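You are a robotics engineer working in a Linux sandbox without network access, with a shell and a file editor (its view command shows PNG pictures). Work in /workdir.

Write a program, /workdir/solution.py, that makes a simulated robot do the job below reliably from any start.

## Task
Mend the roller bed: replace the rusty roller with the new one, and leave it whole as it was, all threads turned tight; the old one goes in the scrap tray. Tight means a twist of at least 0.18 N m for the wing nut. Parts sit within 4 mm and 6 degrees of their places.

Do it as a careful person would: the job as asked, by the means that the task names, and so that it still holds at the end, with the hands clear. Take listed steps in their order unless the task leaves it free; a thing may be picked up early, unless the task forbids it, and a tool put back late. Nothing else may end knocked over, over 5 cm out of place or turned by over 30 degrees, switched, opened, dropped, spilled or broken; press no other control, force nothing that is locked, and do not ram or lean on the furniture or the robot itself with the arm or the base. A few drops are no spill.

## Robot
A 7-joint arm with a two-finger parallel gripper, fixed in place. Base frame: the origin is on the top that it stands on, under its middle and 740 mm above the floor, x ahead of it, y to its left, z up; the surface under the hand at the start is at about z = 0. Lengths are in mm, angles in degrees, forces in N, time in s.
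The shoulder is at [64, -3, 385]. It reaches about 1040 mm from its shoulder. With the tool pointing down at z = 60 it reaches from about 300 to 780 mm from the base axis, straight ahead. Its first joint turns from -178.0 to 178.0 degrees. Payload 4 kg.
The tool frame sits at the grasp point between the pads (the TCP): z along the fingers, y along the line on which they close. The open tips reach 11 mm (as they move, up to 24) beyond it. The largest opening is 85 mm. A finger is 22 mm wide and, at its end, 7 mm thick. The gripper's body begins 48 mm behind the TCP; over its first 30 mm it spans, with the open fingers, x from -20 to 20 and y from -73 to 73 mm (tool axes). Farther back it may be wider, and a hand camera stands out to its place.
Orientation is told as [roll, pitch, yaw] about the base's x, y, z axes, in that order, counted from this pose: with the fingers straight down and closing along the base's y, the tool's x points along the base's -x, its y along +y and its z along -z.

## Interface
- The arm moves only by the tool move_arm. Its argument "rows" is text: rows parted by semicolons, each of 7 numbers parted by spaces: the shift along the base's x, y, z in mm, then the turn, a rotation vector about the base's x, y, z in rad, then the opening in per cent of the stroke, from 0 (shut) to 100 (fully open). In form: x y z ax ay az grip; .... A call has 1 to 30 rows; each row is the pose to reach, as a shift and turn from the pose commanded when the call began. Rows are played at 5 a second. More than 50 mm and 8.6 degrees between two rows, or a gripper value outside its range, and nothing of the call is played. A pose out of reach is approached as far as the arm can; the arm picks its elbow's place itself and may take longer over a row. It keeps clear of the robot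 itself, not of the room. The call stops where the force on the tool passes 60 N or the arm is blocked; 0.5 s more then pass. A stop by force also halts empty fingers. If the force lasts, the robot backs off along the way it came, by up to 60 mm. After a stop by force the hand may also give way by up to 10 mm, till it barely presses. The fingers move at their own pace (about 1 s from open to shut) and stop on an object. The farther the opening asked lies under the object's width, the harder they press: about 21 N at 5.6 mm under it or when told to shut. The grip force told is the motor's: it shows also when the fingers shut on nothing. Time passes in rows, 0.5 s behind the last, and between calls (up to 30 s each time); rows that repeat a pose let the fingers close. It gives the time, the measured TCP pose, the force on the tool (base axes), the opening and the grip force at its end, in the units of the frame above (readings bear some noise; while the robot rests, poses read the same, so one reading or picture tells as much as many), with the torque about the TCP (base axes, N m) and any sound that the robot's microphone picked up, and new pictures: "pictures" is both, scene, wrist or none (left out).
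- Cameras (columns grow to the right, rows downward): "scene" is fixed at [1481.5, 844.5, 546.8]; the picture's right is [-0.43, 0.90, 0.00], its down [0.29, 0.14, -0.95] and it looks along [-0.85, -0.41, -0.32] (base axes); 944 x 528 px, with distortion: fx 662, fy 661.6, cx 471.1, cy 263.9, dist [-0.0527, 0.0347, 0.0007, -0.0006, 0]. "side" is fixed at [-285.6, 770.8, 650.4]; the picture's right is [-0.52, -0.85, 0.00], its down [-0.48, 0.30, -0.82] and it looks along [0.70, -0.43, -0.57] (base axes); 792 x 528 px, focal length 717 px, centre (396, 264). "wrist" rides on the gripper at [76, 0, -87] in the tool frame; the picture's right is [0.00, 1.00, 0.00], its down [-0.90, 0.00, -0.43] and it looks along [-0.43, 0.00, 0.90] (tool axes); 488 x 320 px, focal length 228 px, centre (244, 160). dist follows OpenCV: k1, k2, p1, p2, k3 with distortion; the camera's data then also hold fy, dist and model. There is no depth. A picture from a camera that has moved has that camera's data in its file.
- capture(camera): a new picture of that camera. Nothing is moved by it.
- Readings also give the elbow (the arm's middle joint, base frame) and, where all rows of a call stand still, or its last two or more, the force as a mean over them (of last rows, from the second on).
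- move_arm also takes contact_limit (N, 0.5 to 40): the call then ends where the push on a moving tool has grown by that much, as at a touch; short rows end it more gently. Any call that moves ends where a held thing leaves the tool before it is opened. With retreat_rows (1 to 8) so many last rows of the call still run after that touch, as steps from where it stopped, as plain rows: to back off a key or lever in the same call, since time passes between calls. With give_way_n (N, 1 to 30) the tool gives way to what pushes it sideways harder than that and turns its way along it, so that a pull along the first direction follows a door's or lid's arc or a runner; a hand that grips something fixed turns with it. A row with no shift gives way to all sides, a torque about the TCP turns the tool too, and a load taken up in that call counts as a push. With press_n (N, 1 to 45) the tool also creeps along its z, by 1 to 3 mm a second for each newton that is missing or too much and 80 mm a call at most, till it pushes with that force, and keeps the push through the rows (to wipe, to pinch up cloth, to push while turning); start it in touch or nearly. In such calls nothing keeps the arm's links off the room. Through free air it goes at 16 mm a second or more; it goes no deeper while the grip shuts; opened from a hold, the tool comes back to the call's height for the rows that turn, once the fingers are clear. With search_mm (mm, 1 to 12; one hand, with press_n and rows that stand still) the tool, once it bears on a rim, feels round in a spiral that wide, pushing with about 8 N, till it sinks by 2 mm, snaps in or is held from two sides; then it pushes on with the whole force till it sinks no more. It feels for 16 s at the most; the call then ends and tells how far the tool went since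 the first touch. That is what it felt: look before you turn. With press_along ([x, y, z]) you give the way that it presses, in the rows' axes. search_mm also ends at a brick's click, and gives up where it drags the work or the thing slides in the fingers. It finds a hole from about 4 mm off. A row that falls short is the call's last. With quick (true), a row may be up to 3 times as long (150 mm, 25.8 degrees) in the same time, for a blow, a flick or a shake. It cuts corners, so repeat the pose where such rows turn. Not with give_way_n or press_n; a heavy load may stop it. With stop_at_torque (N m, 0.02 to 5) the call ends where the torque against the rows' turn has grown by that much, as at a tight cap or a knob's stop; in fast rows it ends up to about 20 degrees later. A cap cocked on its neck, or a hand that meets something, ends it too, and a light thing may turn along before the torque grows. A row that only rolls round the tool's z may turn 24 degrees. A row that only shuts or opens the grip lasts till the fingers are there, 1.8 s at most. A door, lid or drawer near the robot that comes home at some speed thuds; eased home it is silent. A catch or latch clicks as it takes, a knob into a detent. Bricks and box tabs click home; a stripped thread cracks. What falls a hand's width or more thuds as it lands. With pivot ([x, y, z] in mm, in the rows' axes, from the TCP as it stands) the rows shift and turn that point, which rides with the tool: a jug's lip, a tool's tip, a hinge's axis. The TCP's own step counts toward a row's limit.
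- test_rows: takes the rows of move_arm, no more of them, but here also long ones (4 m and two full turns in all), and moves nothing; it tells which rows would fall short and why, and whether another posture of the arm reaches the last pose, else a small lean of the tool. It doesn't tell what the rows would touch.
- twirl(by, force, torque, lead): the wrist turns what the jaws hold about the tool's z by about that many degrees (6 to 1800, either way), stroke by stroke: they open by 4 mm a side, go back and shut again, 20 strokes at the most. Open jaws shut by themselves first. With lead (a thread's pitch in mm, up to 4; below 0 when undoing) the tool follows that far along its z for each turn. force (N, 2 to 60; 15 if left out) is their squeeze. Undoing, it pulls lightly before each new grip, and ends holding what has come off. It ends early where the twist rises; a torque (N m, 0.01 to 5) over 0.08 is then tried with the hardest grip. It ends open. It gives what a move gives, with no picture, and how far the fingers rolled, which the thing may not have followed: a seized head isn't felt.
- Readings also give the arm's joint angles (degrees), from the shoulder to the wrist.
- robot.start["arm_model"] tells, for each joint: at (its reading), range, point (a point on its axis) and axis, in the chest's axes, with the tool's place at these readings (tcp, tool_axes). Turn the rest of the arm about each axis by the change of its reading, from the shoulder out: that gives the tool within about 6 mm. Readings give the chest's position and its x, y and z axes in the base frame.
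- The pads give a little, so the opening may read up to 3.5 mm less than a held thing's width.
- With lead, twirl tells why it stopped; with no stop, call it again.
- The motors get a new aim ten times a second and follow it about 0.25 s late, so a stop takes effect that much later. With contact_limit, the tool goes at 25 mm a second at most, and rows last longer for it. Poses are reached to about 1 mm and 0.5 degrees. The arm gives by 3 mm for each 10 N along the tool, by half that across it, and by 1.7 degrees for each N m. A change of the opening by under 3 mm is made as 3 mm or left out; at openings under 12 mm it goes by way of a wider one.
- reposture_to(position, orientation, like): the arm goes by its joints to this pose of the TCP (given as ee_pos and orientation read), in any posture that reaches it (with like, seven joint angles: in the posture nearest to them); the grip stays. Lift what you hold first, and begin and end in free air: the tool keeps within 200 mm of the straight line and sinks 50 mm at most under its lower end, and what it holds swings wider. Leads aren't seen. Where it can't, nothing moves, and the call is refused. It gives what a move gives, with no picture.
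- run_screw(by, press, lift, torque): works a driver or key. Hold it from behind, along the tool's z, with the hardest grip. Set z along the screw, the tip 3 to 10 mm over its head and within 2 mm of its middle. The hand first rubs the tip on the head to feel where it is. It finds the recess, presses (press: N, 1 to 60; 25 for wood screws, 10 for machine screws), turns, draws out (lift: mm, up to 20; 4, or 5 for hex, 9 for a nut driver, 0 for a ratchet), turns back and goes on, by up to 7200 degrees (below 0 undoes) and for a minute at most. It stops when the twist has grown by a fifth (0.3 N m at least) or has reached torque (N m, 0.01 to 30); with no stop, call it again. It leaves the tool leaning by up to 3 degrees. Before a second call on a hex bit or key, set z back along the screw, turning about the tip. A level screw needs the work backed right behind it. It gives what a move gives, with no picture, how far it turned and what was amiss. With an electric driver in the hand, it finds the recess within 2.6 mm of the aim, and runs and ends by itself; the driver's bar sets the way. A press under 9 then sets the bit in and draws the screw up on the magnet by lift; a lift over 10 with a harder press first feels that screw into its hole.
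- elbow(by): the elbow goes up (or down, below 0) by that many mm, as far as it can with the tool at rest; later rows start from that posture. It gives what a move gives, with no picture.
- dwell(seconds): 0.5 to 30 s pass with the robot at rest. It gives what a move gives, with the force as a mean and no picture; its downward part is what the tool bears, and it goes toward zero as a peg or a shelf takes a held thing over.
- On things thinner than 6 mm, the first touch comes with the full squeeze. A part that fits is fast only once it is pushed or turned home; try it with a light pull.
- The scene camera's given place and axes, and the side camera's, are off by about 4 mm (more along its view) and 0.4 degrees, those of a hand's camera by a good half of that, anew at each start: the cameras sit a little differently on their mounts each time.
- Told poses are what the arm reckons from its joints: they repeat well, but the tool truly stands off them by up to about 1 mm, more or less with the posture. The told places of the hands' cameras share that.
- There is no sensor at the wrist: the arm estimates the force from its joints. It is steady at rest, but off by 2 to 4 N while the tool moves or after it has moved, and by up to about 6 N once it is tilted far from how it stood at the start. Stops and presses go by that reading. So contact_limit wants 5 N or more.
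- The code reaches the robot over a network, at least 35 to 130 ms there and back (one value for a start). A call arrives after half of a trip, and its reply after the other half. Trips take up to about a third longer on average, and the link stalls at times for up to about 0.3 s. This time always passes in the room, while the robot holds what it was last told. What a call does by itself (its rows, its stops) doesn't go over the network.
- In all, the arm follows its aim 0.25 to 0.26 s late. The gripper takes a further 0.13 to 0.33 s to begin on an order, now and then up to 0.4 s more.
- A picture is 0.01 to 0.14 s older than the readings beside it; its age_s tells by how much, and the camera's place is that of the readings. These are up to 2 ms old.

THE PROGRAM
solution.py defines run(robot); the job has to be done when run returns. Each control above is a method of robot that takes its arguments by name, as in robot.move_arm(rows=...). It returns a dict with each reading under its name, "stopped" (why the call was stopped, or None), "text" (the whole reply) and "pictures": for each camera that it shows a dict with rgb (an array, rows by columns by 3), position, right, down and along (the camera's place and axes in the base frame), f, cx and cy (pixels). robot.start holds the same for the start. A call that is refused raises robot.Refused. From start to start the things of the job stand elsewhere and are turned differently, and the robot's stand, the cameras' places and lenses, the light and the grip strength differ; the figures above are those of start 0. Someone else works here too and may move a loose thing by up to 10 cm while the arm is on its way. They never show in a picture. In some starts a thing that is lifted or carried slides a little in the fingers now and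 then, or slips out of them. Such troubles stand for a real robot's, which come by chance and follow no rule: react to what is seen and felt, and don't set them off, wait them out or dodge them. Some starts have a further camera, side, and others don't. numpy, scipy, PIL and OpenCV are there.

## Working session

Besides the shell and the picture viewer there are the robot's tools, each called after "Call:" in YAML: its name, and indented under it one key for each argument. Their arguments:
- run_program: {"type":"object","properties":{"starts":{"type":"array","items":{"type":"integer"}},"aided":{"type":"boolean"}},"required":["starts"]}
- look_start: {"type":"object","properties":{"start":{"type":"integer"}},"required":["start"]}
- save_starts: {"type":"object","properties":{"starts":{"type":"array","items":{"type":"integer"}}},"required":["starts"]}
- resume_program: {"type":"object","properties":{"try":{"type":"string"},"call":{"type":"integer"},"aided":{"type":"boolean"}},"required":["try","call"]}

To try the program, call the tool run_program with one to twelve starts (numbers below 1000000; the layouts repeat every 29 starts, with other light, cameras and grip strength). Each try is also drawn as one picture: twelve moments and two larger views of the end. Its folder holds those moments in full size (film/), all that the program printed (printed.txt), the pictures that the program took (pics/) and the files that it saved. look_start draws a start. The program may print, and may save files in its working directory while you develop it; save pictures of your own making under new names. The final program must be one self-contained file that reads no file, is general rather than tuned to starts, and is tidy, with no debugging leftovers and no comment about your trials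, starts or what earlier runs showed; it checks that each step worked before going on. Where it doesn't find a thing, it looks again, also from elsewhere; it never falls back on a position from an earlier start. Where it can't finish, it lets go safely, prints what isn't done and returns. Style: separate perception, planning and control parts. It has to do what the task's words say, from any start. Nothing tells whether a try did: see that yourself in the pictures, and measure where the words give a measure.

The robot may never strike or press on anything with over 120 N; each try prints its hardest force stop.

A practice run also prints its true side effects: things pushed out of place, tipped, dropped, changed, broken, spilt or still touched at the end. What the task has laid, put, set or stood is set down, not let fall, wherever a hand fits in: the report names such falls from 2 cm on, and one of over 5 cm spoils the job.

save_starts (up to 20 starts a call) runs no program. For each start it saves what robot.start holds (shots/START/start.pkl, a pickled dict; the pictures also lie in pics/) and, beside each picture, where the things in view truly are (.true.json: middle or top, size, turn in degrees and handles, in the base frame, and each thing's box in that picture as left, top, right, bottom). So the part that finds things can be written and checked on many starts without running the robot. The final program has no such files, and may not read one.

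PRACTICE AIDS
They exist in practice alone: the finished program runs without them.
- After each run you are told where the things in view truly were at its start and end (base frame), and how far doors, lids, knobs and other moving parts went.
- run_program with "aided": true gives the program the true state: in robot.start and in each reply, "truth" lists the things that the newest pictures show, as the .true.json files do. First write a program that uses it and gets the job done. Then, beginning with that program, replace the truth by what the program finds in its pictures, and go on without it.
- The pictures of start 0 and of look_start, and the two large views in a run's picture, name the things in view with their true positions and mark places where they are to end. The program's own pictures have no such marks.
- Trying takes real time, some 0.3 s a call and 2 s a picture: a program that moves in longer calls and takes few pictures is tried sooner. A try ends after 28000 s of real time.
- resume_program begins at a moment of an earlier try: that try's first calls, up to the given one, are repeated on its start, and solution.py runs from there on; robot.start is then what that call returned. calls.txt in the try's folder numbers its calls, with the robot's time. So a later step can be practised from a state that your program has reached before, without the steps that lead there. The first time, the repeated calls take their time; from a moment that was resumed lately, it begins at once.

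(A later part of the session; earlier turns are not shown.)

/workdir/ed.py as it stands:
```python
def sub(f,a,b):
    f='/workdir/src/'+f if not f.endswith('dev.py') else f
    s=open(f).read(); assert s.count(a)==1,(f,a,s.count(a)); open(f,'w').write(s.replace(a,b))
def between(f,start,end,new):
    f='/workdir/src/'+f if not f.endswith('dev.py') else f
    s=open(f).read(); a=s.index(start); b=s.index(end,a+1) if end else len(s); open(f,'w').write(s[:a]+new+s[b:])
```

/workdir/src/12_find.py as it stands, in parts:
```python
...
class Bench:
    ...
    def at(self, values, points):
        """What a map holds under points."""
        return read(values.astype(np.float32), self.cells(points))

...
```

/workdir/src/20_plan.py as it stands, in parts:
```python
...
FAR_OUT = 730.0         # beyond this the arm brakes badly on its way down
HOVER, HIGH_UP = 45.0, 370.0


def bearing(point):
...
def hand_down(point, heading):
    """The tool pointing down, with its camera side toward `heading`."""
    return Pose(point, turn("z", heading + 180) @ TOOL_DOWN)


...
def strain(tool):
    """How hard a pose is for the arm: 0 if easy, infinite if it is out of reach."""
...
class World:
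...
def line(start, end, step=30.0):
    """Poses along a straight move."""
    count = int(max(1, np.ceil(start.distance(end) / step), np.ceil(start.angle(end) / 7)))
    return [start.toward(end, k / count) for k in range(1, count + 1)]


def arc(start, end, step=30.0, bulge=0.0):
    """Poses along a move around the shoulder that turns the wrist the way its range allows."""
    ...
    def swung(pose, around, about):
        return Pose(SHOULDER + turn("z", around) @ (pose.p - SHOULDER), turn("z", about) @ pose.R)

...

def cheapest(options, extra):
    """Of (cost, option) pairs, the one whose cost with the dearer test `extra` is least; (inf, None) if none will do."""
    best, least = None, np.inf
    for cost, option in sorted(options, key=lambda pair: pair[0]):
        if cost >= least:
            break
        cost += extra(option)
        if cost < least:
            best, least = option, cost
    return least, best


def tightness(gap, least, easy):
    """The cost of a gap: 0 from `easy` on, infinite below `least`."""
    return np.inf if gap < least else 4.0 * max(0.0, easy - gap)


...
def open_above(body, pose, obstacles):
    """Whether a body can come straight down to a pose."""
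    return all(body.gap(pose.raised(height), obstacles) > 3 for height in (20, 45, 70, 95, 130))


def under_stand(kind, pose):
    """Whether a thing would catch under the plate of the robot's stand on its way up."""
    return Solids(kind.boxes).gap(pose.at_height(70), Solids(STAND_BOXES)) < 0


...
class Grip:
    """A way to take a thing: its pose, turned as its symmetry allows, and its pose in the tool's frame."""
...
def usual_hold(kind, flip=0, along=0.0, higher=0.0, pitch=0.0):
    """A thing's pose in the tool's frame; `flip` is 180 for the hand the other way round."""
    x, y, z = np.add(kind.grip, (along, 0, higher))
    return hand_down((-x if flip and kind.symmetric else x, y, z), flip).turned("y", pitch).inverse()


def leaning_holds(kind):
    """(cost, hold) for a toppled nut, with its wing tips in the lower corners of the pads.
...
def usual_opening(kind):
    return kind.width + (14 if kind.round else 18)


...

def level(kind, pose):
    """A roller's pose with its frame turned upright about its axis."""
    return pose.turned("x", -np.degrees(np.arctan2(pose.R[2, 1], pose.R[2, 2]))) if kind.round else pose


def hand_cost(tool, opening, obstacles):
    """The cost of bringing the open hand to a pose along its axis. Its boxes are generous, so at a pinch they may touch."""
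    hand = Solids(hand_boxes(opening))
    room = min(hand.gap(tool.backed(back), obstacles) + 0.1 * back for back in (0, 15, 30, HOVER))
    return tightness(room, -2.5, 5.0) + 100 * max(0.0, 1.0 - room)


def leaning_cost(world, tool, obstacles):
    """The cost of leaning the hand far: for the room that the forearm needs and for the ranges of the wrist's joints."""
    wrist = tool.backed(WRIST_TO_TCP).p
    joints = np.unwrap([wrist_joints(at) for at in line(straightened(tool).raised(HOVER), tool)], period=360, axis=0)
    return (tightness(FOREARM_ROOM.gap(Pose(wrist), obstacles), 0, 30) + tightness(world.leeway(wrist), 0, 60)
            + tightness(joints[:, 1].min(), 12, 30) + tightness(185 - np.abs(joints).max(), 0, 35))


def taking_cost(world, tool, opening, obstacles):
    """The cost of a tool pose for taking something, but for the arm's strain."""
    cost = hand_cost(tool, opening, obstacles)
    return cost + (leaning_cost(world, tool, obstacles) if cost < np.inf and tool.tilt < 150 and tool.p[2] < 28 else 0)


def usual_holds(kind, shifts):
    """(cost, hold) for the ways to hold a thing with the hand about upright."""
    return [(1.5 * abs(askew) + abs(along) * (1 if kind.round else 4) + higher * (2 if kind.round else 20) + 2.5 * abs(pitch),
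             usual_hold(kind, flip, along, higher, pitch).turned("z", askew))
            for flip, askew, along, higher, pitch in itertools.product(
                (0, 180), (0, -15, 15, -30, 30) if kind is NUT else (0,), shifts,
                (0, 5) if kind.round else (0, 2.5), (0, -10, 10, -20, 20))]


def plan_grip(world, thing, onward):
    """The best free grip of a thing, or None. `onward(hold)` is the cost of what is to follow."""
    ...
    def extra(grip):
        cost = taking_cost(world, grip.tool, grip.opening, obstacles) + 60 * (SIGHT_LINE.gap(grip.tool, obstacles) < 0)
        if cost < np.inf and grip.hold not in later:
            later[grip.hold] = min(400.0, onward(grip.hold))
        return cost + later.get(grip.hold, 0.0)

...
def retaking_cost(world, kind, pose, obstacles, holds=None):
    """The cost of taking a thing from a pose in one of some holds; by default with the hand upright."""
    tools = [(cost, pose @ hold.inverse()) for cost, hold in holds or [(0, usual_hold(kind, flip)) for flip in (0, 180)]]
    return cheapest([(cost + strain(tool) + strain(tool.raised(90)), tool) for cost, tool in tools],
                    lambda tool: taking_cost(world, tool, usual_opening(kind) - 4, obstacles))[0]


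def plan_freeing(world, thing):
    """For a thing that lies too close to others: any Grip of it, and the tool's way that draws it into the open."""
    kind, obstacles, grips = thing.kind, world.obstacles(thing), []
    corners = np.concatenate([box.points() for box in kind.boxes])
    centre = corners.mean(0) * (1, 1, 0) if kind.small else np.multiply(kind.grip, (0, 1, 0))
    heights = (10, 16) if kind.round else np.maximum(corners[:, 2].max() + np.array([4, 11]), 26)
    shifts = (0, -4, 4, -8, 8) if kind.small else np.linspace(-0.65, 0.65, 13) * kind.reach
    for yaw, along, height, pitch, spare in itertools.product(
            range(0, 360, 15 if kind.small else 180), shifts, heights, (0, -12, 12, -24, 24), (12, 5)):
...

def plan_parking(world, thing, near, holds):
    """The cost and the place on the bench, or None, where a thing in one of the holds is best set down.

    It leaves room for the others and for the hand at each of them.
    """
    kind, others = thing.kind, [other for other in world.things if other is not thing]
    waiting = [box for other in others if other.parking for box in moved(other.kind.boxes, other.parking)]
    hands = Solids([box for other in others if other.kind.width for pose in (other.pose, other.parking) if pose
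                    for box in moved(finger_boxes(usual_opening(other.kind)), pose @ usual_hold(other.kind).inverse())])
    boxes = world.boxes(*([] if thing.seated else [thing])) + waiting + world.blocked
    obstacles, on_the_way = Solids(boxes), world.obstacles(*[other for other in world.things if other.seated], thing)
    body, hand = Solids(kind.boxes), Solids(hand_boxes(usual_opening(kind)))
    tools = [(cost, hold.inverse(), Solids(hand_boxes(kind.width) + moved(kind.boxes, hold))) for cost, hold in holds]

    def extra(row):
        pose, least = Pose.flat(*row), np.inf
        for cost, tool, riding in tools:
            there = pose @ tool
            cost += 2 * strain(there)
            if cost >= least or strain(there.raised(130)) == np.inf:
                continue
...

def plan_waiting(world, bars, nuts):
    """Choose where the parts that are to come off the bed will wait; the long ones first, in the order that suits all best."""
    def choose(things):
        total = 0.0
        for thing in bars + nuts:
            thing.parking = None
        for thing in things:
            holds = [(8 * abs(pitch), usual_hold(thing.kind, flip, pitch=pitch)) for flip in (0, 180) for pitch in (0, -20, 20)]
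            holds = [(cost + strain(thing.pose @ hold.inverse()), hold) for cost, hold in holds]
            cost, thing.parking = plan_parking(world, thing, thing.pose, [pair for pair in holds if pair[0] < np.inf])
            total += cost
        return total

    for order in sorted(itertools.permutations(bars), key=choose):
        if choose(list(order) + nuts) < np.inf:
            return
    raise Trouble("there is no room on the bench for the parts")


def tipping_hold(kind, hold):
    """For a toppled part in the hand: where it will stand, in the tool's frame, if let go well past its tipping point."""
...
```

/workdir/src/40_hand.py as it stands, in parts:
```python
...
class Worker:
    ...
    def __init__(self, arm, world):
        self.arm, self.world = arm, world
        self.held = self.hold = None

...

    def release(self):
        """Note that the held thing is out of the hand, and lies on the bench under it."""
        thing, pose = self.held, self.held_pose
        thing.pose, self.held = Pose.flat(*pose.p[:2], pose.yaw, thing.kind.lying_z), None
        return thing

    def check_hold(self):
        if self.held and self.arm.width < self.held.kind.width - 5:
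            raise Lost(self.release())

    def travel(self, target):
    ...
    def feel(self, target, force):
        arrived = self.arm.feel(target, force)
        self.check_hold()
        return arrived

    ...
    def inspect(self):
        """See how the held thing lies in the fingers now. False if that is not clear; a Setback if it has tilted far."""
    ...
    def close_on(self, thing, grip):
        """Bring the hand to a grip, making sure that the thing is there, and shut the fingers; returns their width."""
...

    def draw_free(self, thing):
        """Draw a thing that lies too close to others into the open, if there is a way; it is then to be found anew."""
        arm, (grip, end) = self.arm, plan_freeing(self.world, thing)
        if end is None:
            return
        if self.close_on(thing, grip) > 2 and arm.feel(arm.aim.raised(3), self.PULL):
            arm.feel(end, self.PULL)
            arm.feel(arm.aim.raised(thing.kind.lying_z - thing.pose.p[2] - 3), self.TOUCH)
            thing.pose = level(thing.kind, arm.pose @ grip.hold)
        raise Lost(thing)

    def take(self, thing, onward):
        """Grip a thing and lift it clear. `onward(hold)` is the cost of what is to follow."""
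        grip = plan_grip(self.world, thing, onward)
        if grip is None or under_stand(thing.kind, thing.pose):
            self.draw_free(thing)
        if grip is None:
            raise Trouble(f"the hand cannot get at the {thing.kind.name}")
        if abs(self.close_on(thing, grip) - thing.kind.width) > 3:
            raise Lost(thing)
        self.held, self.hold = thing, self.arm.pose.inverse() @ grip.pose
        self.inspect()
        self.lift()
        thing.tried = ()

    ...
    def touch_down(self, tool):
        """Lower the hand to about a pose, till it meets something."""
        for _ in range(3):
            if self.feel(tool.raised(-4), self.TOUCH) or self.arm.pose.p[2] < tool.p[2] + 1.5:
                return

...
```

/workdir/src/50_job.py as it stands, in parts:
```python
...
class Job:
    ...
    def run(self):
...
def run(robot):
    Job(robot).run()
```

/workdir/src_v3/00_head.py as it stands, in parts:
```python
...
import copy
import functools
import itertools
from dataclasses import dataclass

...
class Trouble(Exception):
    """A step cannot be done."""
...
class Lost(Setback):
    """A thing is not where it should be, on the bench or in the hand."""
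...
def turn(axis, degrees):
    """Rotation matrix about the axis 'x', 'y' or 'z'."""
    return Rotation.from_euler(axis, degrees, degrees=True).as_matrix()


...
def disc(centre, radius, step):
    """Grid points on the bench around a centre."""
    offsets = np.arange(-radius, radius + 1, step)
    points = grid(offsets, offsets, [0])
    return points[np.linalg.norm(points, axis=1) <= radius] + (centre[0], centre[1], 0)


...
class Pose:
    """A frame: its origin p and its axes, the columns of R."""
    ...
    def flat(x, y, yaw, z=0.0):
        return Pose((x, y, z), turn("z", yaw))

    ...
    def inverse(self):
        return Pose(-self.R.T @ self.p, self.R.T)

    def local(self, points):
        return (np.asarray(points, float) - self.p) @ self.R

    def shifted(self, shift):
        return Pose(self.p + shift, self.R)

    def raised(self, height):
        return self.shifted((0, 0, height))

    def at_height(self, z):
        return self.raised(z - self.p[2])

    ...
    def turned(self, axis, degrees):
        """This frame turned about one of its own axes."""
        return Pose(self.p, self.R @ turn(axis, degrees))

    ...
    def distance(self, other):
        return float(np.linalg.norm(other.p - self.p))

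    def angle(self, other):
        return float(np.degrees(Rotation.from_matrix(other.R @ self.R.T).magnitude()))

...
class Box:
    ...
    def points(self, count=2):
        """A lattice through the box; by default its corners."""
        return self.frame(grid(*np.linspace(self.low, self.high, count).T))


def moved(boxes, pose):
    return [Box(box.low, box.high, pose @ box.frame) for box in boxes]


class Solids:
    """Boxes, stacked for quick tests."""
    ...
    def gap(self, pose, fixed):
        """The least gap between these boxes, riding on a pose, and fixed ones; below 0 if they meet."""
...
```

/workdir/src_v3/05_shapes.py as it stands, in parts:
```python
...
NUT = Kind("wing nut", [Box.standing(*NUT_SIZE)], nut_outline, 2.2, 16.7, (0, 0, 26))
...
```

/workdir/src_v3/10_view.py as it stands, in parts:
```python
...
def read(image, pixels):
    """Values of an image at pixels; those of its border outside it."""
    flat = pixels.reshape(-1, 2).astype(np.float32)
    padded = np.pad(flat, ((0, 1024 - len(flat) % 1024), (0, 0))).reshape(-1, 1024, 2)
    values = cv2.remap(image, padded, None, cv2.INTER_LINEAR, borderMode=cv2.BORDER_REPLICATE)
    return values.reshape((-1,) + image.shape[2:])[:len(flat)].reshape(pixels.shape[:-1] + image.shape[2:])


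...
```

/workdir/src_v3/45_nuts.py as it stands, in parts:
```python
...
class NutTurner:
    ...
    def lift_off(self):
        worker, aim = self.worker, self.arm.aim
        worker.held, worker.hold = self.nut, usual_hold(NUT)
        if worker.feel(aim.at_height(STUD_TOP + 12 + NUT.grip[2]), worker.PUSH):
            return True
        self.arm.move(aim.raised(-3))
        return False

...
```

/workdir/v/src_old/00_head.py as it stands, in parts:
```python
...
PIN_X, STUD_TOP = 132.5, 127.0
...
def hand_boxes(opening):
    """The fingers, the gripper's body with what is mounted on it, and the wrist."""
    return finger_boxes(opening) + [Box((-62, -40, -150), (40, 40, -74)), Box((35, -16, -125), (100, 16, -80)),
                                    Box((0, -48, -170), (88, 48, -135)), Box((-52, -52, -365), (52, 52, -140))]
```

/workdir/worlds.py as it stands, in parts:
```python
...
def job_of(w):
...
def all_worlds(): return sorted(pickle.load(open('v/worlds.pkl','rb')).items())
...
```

View /workdir/v/a1.png

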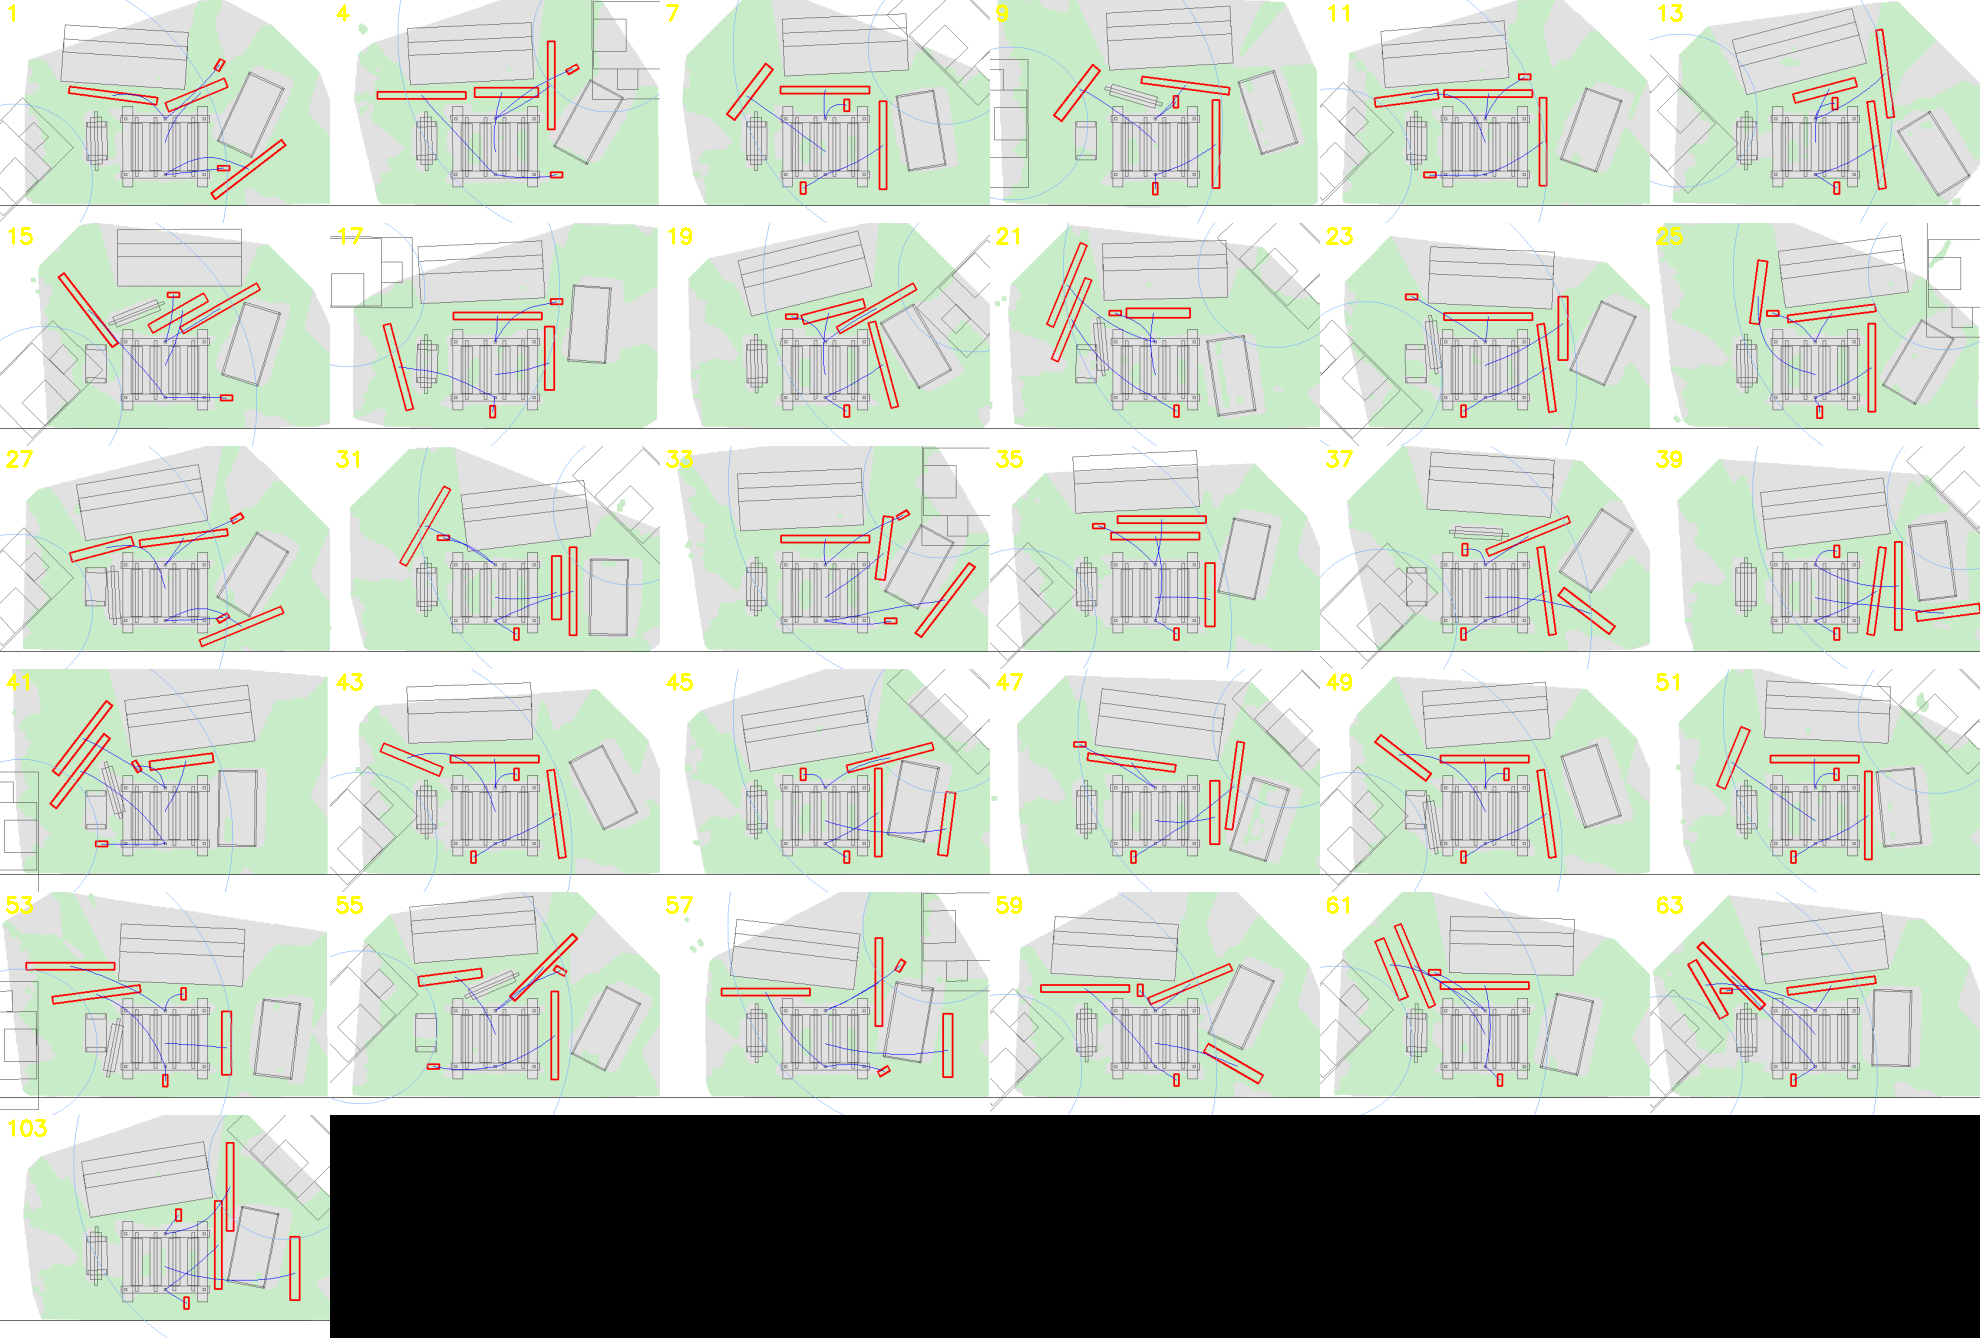

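```bash
cd /workdir && cat /tmp/bash_jobs.1000/1bea5dedb935/std*; cat v/o0.txt v/o1.txt | awk '{printf "%s:%s ",$1,$NF}'; cat > t39.py <<'E'
from worlds import *
import cProfile,pstats
job=job_of(dict(all_worlds())[int(sys.argv[1])])
cProfile.run('plan_waiting(job.world,job.guides+[job.bridge],job.nuts)','v/prof')
pstats.Stats('v/prof').sort_stats('cumtime').print_stats(14)
E
python3 t39.py 12 | cut -c1-130 | tail -18
```

```text
real	12m41.459s
user	24m11.068s
sys	0m19.146s
  6 | -51 -141 -90 e39| 175  221 -90|  28  198  22|-158  204  15| 181  -23  82 e27 6.8
 64 |  51 -141 -90 e39| 175  221 -90|  28  198  23|-159  203  15| 181  -22  82 e27 10.5
 31 |  73 -142 -90 e38|-231  267   0| 209   16 -90|-293  193   0 Z185| 272   -1 -90 e49 64.7
 41 |   0 -144 -90 e36|-288  272   0|-368  224  82 Z195|  72  184   8|-288  152  52 227.4
 61 |  51 -141 -90 e39|-334  344   0|-272  248  82 Z185|  -0  181   0|-193  215 -82 30.5
0:7.4 3:20.0 6:6.8 8:3.9 10:7.1 12:167.6 14:8.2 16:14.5 18:14.6 20:7.1 22:20.4 24:121.7 26:5.9 28:13.4 32:25.8 34:48.2 36:9.4 38:16.7 40:9.9 42:6.8 44:10.4 46:14.1 48:9.4 50:15.1 52:13.8 54:9.0 56:10.6 58:14.4 60:62.3 62:19.5 64:10.5 1:12.5 4:11.2 7:6.0 9:11.5 11:6.4 13:4.4 15:6.9 17:9.2 19:5.7 21:10.7 23:9.5 25:6.5 27:7.8 31:64.7 33:16.4 35:9.4 37:5.9 39:9.2 41:227.4 43:7.8 45:11.8 47:15.1 49:6.2 51:11.3 53:123.0 55:6.9 57:13.1 59:17.7 61:30.5 63:49.0 103:15.0 
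   ncalls  tottime  percall  cumtime  percall filename:lineno(function)
        1    0.000    0.000  254.653  254.653 {built-in method builtins.exec}
        1    0.000    0.000  254.653  254.653 <string>:1(<module>)
        1    0.000    0.000  254.653  254.653 <string>:1340(plan_waiting)
        7    0.004    0.001  254.653   36.379 <string>:1342(choose)
       23    0.066    0.003  254.635   11.071 <string>:1303(plan_parking)
124656/699    0.384    0.000  250.861    0.359 {built-in method builtins.sorted}
       23    0.203    0.009  249.060   10.829 <string>:1043(cheapest)
    39701    1.318    0.000  248.555    0.006 <string>:1317(extra)
    41544    4.588    0.000  126.148    0.003 <string>:1015(arc)
   801192   34.623    0.000  110.859    0.000 <string>:182(gap)
    47493    0.101    0.000   75.489    0.002 {built-in method builtins.any}
   435898    0.405    0.000   75.467    0.000 <string>:1329(<genexpr>)
   810614   21.414    0.000   62.629    0.000 <string>:136(toward)
```

View /workdir/v/a1.png

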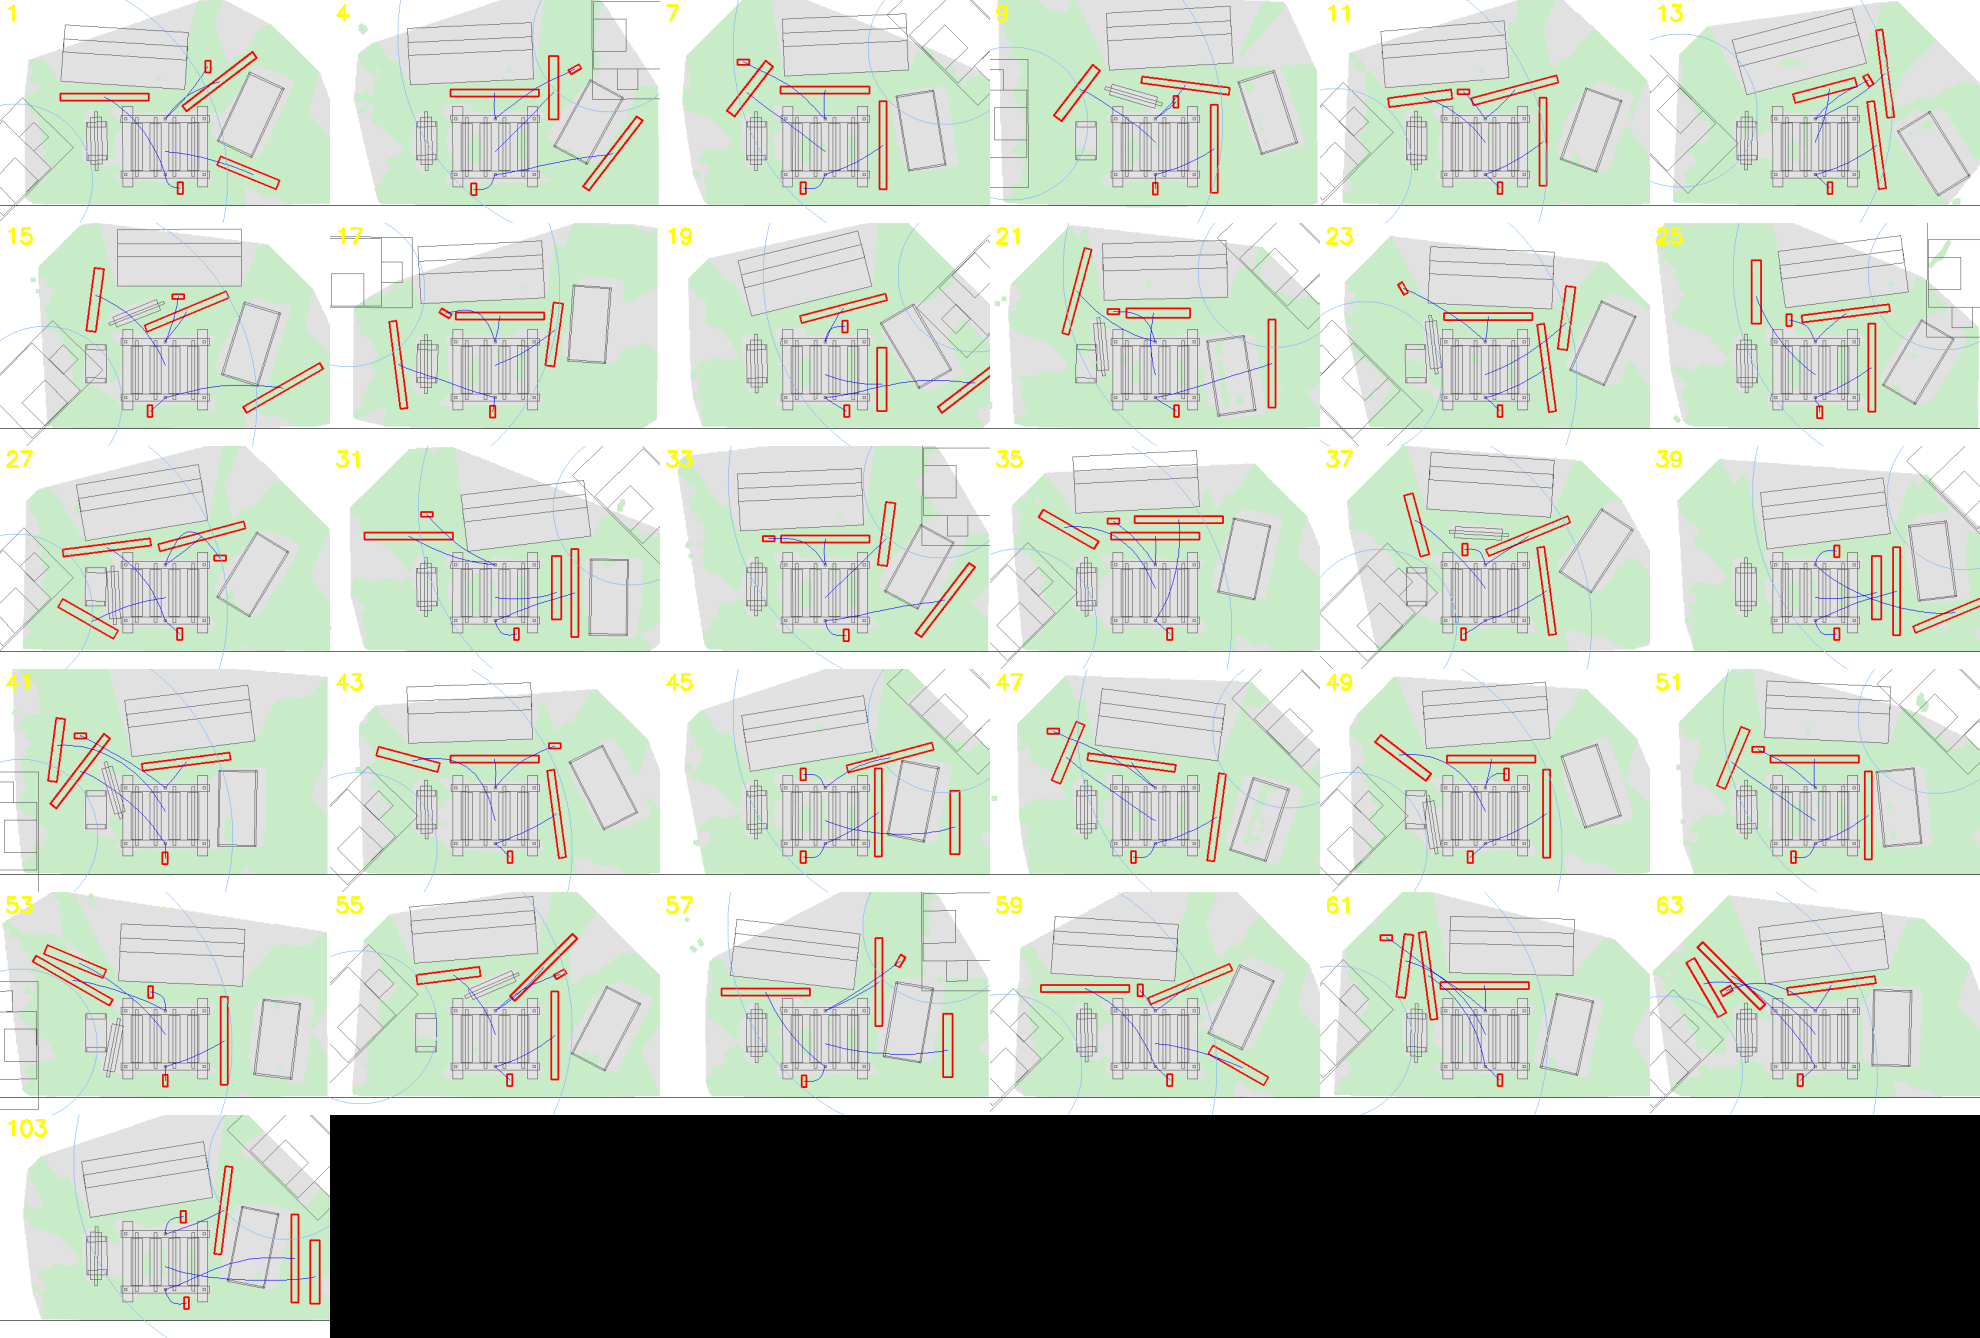

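```bash
cd /workdir && python3 - <<'E'
from ed import *
sub('00_head.py','import functools\n','import functools\nimport heapq\n')
between('20_plan.py','def cheapest(','def tightness','''def cheapest(options, *tests):
    """Of (cost, option) pairs, the one whose cost is least when the tests have added theirs; (inf, None) if none will do.

    The tests are dear, so each is put only to the option that is the cheapest so far.
    """
    queue = [(cost, index, 0) for index, (cost, _) in enumerate(options)]
    heapq.heapify(queue)
    while queue and queue[0][0] < np.inf:
        cost, index, passed = queue[0]
        if passed == len(tests):
            return cost, options[index][1]
        heapq.heapreplace(queue, (cost + tests[passed](options[index][1]), index, passed + 1))
    return np.inf, None


''')
between('20_plan.py','    tools = [(cost, hold.inverse(), Solids(hand_boxes(kind.width)','def plan_waiting','''    ridings = {hold: Solids(hand_boxes(kind.width) + moved(kind.boxes, hold)) for _, hold in holds}

    def tool_at(place, hold):
        return Pose.flat(*place) @ hold.inverse()

    @functools.lru_cache(maxsize=None)
    def must_climb(x, y, yaw, hold):
        way = arc(near.at_height(STUD_TOP + 10) @ hold.inverse(), tool_at((x, y, yaw, STUD_TOP + 10), hold), 40)
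        return any(ridings[hold].gap(at, on_the_way) < 5 for at in way)

    @functools.lru_cache(maxsize=None)
    def body_cost(place):
        pose = Pose.flat(*place)
        if body.gap(pose, hands) < 5 or not open_above(body, pose, obstacles):
            return np.inf
        return 2 * retaking_cost(world, kind, pose, obstacles, kind.small and leaning_holds(kind)) if kind.upright else 0.0

    def reach_cost(option):
        tool = tool_at(*option)
        return 2 * strain(tool) if strain(tool.raised(130)) < np.inf else np.inf

    def way_cost(option):
        (x, y, yaw, _), hold = option
        return 500 * (thing.seated and must_climb(x // 24 * 24 + 12, y // 24 * 24 + 12, yaw // 15 * 15 + 7.5, hold))

    def room_cost(option):
        tool = tool_at(*option)
        return 2 * tightness(min(hand.gap(at, obstacles) for at in (tool, tool.raised(HOVER))), 6, 20)

    step, yaws = (8, np.arange(-120, 121, 30 if kind is NUT else 7.5)) if thing.seated else (16, np.arange(-180, 180, 15))
    options = [(cost + more, (place, hold))
               for cost, place in free_places(world, thing, kind, near, boxes, step, yaws) for more, hold in holds]
    cost, best = cheapest(options, reach_cost, way_cost, room_cost, lambda option: body_cost(option[0]))
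    return cost, best and Pose.flat(*best[0])


''')
between('20_plan.py','    def choose(things):','    raise Trouble("there is no room on the bench','''    @functools.lru_cache(maxsize=None)
    def choose(order):
        """The cost and the places if the things choose in this order."""
        if not order:
            return 0.0, {}
        thing, (total, places) = order[-1], choose(order[:-1])
        for other in bars + nuts:
            other.parking = places.get(other)
        holds = [(8 * abs(pitch), usual_hold(thing.kind, flip, pitch=pitch)) for flip in (0, 180) for pitch in (0, -20, 20)]
        holds = [(cost + strain(thing.pose @ hold.inverse()), hold) for cost, hold in holds]
        cost, place = plan_parking(world, thing, thing.pose, [pair for pair in holds if pair[0] < np.inf])
        return total + cost, {**places, thing: place}

    _, order = cheapest([(choose(order)[0], order) for order in itertools.permutations(bars)],
                        lambda order: choose(order + tuple(nuts))[0] - choose(order)[0])
    if order is None:
''')
sub('20_plan.py','''    raise Trouble("there is no room on the bench for the parts")
''','''        raise Trouble("there is no room on the bench for the parts")
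    for thing, place in choose(order + tuple(nuts))[1].items():
        thing.parking = place
''')
E
python3 t39.py 12 | cut -c1-130 | tail -16
```

```text
        1    0.000    0.000   29.093   29.093 {built-in method builtins.exec}
        1    0.000    0.000   29.093   29.093 <string>:1(<module>)
        1    0.000    0.000   29.093   29.093 <string>:1355(plan_waiting)
    28/12    0.197    0.007   29.093    2.424 <string>:1357(choose)
       27    1.830    0.068   28.873    1.069 <string>:1307(plan_parking)
    28/16    1.059    0.038   24.014    1.501 <string>:1044(cheapest)
    27883    0.089    0.000   13.520    0.000 <string>:1340(way_cost)
     4401    0.037    0.000   13.423    0.003 <string>:1324(must_climb)
        6    0.000    0.000   11.983    1.997 <string>:1371(<lambda>)
    43385    2.479    0.000    8.694    0.000 <string>:183(gap)
     4401    0.316    0.000    7.616    0.002 <string>:1016(arc)
    11466    0.015    0.000    5.597    0.000 {built-in method builtins.any}
    33246    0.035    0.000    5.583    0.000 <string>:1327(<genexpr>)
       27    0.988    0.037    4.772    0.177 <string>:1240(free_places)
```

```bash
cd /workdir && python3 - <<'E'
from ed import *
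between('20_plan.py','def taking_cost(','def usual_holds','''def taking_cost(world, kind, tool, opening, obstacles):
    """The cost of a tool pose for taking a thing, but for the arm's strain."""
    cost = hand_cost(tool, opening, obstacles)
    return cost + (leaning_cost(world, tool, obstacles) if cost < np.inf and tool.tilt < 150 and not kind.round else 0)


''')
sub('20_plan.py','taking_cost(world, grip.tool, grip.opening, obstacles)','taking_cost(world, kind, grip.tool, grip.opening, obstacles)')
sub('20_plan.py','taking_cost(world, tool, usual_opening(kind) - 4, obstacles)','taking_cost(world, kind, tool, usual_opening(kind) - 4, obstacles)')
between('20_plan.py','def level(','def hand_cost','''def unrolled(pose):
    """A frame turned upright about its x."""
    return pose.turned("x", -np.degrees(np.arctan2(pose.R[2, 1], pose.R[2, 2])))


def level(kind, pose):
    """A thing's pose, without a roller's turn about its axis."""
    return unrolled(pose) if kind.round else pose


''')
between('20_plan.py','def plan_freeing(','def plan_parking','''def plan_any_grip(world, thing):
    """A Grip from above, or None, for a thing that offers none of the usual ones. The thing may turn as the fingers shut."""
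    kind, obstacles, grips = thing.kind, world.obstacles(thing), []
    corners = thing.pose(kind.boxes[0].points())
    frame = Pose(corners.mean(0), unrolled(thing.pose).R)
    top = frame.local(corners)[:, 2].max()
    heights = np.maximum(top + np.array((-9, -3) if kind.round else (-2, 4, 11)), NUT.grip[2] - frame.p[2])
    shifts = (0, -4, 4, -8, 8) if kind.small else np.linspace(-0.65, 0.65, 13) * kind.reach
    for yaw, along, height, pitch, roll in itertools.product(
            range(0, 360, 15 if kind.small else 180), shifts, set(heights), (0, -12, 12, -24, 24), (0, -12, 12)):
        tool = frame @ hand_down(turn("z", yaw) @ (along, 0, height), yaw).turned("y", pitch).turned("x", roll)
        width = kind.width if kind.round else 2 * np.abs(tool.local(corners)[:, 1]).max()
        cost = 40 * abs(along) / kind.reach + 3 * (height - heights.min()) + abs(pitch) + 3 * abs(roll) + strain(tool)
        cost += 250 * sum(tool.distance(other) < 24 for other in thing.tried)
        grips += [(cost + 3 * less, Grip(thing.pose, tool.inverse() @ thing.pose, width + 12 - less)) for less in (0, 7)]
    return cheapest(grips, lambda grip: hand_cost(grip.tool, grip.opening, obstacles))[1]


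def plan_freeing(world, thing, grip):
    """Where the tool, raised a little from a grip, is to draw a thing so that it lies in the open; None if nowhere."""
    kind, obstacles, body = thing.kind, world.obstacles(thing), Solids(thing.kind.boxes)
    riding, here = Solids(hand_boxes(grip.opening) + moved(kind.boxes, grip.hold)), thing.pose.p * (1, 1, 0)
    least = min(riding.gap(grip.tool.raised(3), obstacles), 2) - 0.5

    def place_cost(move):
        shift, spin, _ = move
        place = Pose.flat(*(here + shift)[:2], thing.pose.yaw + spin, kind.lying_z)
        if under_stand(kind, place) or body.gap(place, Solids(world.boxes(thing))) < 3:
            return np.inf
        edge = float(world.bench.at(world.bench.edge, place.p))
        return 2 * retaking_cost(world, kind, place, obstacles) + tightness(edge, 20, 60)

    def end_of(move):
        shift, spin, rise = move
        return grip.tool.swung(here, turn("z", spin)).shifted(shift).raised(rise)

    def way_cost(move):
        start, end = grip.tool.raised(move[2]), end_of(move)
        free = strain(end) < np.inf and all(riding.gap(at, obstacles) >= least for at in line(start, end, 8))
        return 0.0 if free else np.inf

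    _, move = cheapest([(np.linalg.norm(shift) + abs(spin) / 3 + 2 * rise, (shift, spin, rise))
                        for shift in disc((0, 0), 200, 10) if np.linalg.norm(shift) > 15
                        for spin in ((0, -45, 45, -90, 90) if kind.small else (0, -20, 20)) for rise in (3, 25, 50)],
                       place_cost, way_cost)
    return move and end_of(move)


''')
sub('20_plan.py','''    kind, obstacles, body = thing.kind, world.obstacles(thing), Solids(thing.kind.boxes)
    riding, here =''','''    kind, obstacles = thing.kind, world.obstacles(thing)
    body, others = Solids(kind.boxes), Solids(world.boxes(thing))
    riding, here =''')
sub('20_plan.py','body.gap(place, Solids(world.boxes(thing))) < 3','body.gap(place, others) < 3')
between('40_hand.py','    def draw_free','    def take(','''    def draw_free(self, thing):
        """Draw a thing that lies awkwardly into the open, if there is a way; it is then to be found anew."""
        arm, grip = self.arm, plan_any_grip(self.world, thing)
        end = grip and plan_freeing(self.world, thing, grip)
        if end is None:
            return
        if self.close_on(thing, grip) > 2:
            if arm.feel(arm.aim.at_height(end.p[2]), self.PULL):
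                arm.feel(end, self.PULL)
            self.touch_down(arm.aim.at_height(NUT.grip[2]), arm.feel)
            thing.pose = level(thing.kind, arm.pose @ grip.hold)
        raise Lost(thing)

''')
sub('40_hand.py','self.touch_down(arm.aim.at_height(NUT.grip[2]), arm.feel)','self.touch_down(arm.aim.raised(thing.kind.lying_z - (arm.aim @ grip.hold).p[2]))')
E
cat > t40.py <<'E'
from worlds import *
job=job_of(dict(all_worlds())[103]); w=job.world
job.nuts.sort(key=lambda n:-n.seat.p[0])
job.nuts[0].pose=Pose.flat(731,38.6,75); job.nuts[1].pose=Pose.flat(435,-113,-135); job.bridge.pose=Pose.flat(291,278,-135)
g=job.guides[0]; g.pose=Pose((412.4,-152.3,7.9),Rotation.from_euler('xyz',[57.1,-.1,147.5],degrees=True).as_matrix())
t0=time.time(); print(plan_grip(w,g,lambda h:0)); grip=plan_any_grip(w,g); print(time.time()-t0)
print(grip.tool.p,grip.tool.tilt,grip.opening,grip.hold.p,hand_cost(grip.tool,grip.opening,w.obstacles(g)))
e=plan_freeing(w,g,grip); print(e and (job.frame.local(e.p),job.frame.local(grip.tool.p),e.angle(grip.tool)),time.time()-t0)
E
python3 t40.py
```

```text
None
0.9197356700897217
[ 460. -169.   44.] 179.8999999999998 41.545543005779855 [-49.  12.  36.] 15.517310622350607
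None 2.712331771850586
```

```bash
cd /workdir && python3 - <<'E'
from ed import *
between('20_plan.py','def plan_any_grip(','    heights = np.maximum','''def awkward_frame(thing):
    """However a thing is rolled: an upright frame in its middle, and its corners in that frame."""
    corners = thing.pose(thing.kind.boxes[0].points())
    frame = Pose(corners.mean(0), unrolled(thing.pose).R)
    return frame, frame.local(corners)


def plan_any_grip(world, thing):
    """A Grip from above, or None, for a thing that offers none of the usual ones. The thing may turn as the fingers shut."""
    kind, obstacles, (frame, corners), grips = thing.kind, world.obstacles(thing), awkward_frame(thing), []
    top = corners[:, 2].max()
''')
between('20_plan.py','        tool = frame @ hand_down(turn("z", yaw) @ (along, 0, height), yaw)','def plan_parking','''        tool = hand_down(turn("z", yaw) @ (along, 0, height), yaw).turned("y", pitch).turned("x", roll)
        width, tool = kind.width if kind.round else np.ptp(tool.local(corners)[:, 1]), frame @ tool
        cost = 40 * abs(along) / kind.reach + 3 * (height - heights.min()) + abs(pitch) + 3 * abs(roll) + strain(tool)
        cost += 60 * (abs(along) > MOST_OFF_MIDDLE) + 250 * sum(tool.distance(other) < 24 for other in thing.tried)
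        grips += [(cost + 3 * less, Grip(thing.pose, tool.inverse() @ thing.pose, width + 12 - less)) for less in (0, 7)]
    return cheapest(grips, lambda grip: hand_cost(grip.tool, grip.opening, obstacles))[1]


def can_lift(thing, grip):
    return abs(thing.pose.local(grip.tool.p)[0]) < MOST_OFF_MIDDLE and not under_stand(thing.kind, thing.pose)


def plan_freeing(world, thing, grip):
    """The tool's pose, or None, for leaving a thing in the open. If it cannot be lifted, it is to be drawn there."""
    kind, obstacles, (frame, corners) = thing.kind, world.obstacles(thing), awkward_frame(thing)
    tool = (frame.inverse() @ grip.tool).raised(-corners[:, 2].min() - kind.lying_z)
    riding, start = Solids(hand_boxes(grip.opening) + moved(kind.boxes, grip.hold)), grip.tool.raised(3)
    least = min(riding.gap(start, obstacles), 2) - 0.5

    def place_cost(place):
        pose = Pose.flat(*place)
        if strain(pose @ tool) == np.inf or under_stand(kind, pose):
            return np.inf
        return hand_cost(pose @ tool, grip.opening, obstacles) + 2 * retaking_cost(world, kind, pose, obstacles)

    def way_cost(place):
        way = [] if can_lift(thing, grip) else line(start, (Pose.flat(*place) @ tool).raised(3), 8)
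        return np.inf if any(riding.gap(at, obstacles) < least for at in way) else 0.0

    yaws = np.arange(-90, 91, 30 if kind.small else 10)
    _, place = cheapest(free_places(world, thing, kind, frame, world.boxes(thing) + world.blocked, 8, yaws), place_cost, way_cost)
    return place and Pose.flat(*place) @ tool


''')
sub('20_plan.py','HOVER, HIGH_UP = 45.0, 370.0\n','''HOVER, HIGH_UP = 45.0, 370.0
MOST_OFF_MIDDLE = 55.0  # a part that is held farther from its middle swings down in the fingers
''')
between('40_hand.py','    def draw_free','    def take(','''    def get_free(self, thing):
        """Carry or draw a thing that lies awkwardly into the open, if there is a way; it is then to be found anew."""
        arm, grip = self.arm, plan_any_grip(self.world, thing)
        end = grip and plan_freeing(self.world, thing, grip)
        if end is None:
            return
        if self.close_on(thing, grip) > 2:
            self.take_hold(thing, arm.pose.inverse() @ grip.pose)
            if not can_lift(thing, grip):
                self.feel(arm.aim.raised(3), self.PULL)
                self.feel(end.raised(3), self.PULL)
            elif self.feel(arm.aim.raised(HOVER), self.PULL):
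                self.travel(end.raised(HOVER))
            self.touch_down(arm.aim.at_height(end.p[2]))
            self.release()
        raise Lost(thing)

''')
sub('40_hand.py','self.draw_free(thing)','self.get_free(thing)')
sub('40_hand.py','self.held, self.hold = thing, self.arm.pose.inverse() @ grip.pose\n        self.inspect()','self.take_hold(thing, self.arm.pose.inverse() @ grip.pose)\n        self.inspect()')
sub('40_hand.py','self.held = self.hold = None','self.held = self.hold = self.held_width = None')
sub('40_hand.py','''    def release(self):''','''    def take_hold(self, thing, hold):
        """Note that the fingers have shut on a thing, which lies at `hold` in the tool's frame."""
        self.held, self.hold, self.held_width = thing, hold, min(thing.kind.width, self.arm.width)

    def release(self):''')
sub('40_hand.py','self.arm.width < self.held.kind.width - 5','self.arm.width < max(self.held_width - 5, 1.5)')
sub('45_nuts.py','''        worker.held, worker.hold = self.nut, usual_hold(NUT)
        if''','''        worker.take_hold(self.nut, usual_hold(NUT))
        if''')
sub('45_nuts.py','''            worker.held, worker.hold = self.nut, usual_hold(NUT)
''','''            worker.take_hold(self.nut, usual_hold(NUT))
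''')
s=open('dev.py').read().replace('draw_free','get_free'); open('dev.py','w').write(s)
E
sed -i 's/e.angle(grip.tool))/e.angle(grip.tool),can_lift(g,grip))/' t40.py; python3 t40.py; python3 unused.py; ls t2[5-9].py t3[0-5].py; grep -l plan_freeing t*.py
```

```text
None
0.6968569755554199
[ 460. -169.   44.] 179.8999999999998 41.54554300577978 [-49.  12.  36.] 15.517310622350422
(array([197., 110.,  47.]), array([  6., 174.,  44.]), 70.00006231468417, True) 0.8358736038208008
arg nut_outline eye
arg upturned_nut_outline eye
arg rest_outline eye
arg leaflet_outline eye
lines 2304 >120: 43 >130: 4 max 134
t25.py
t26.py
t27.py
t28.py
t29.py
t30.py
t31.py
t32.py
t33.py
t34.py
t35.py
t19.py
t31.py
t40.py
```

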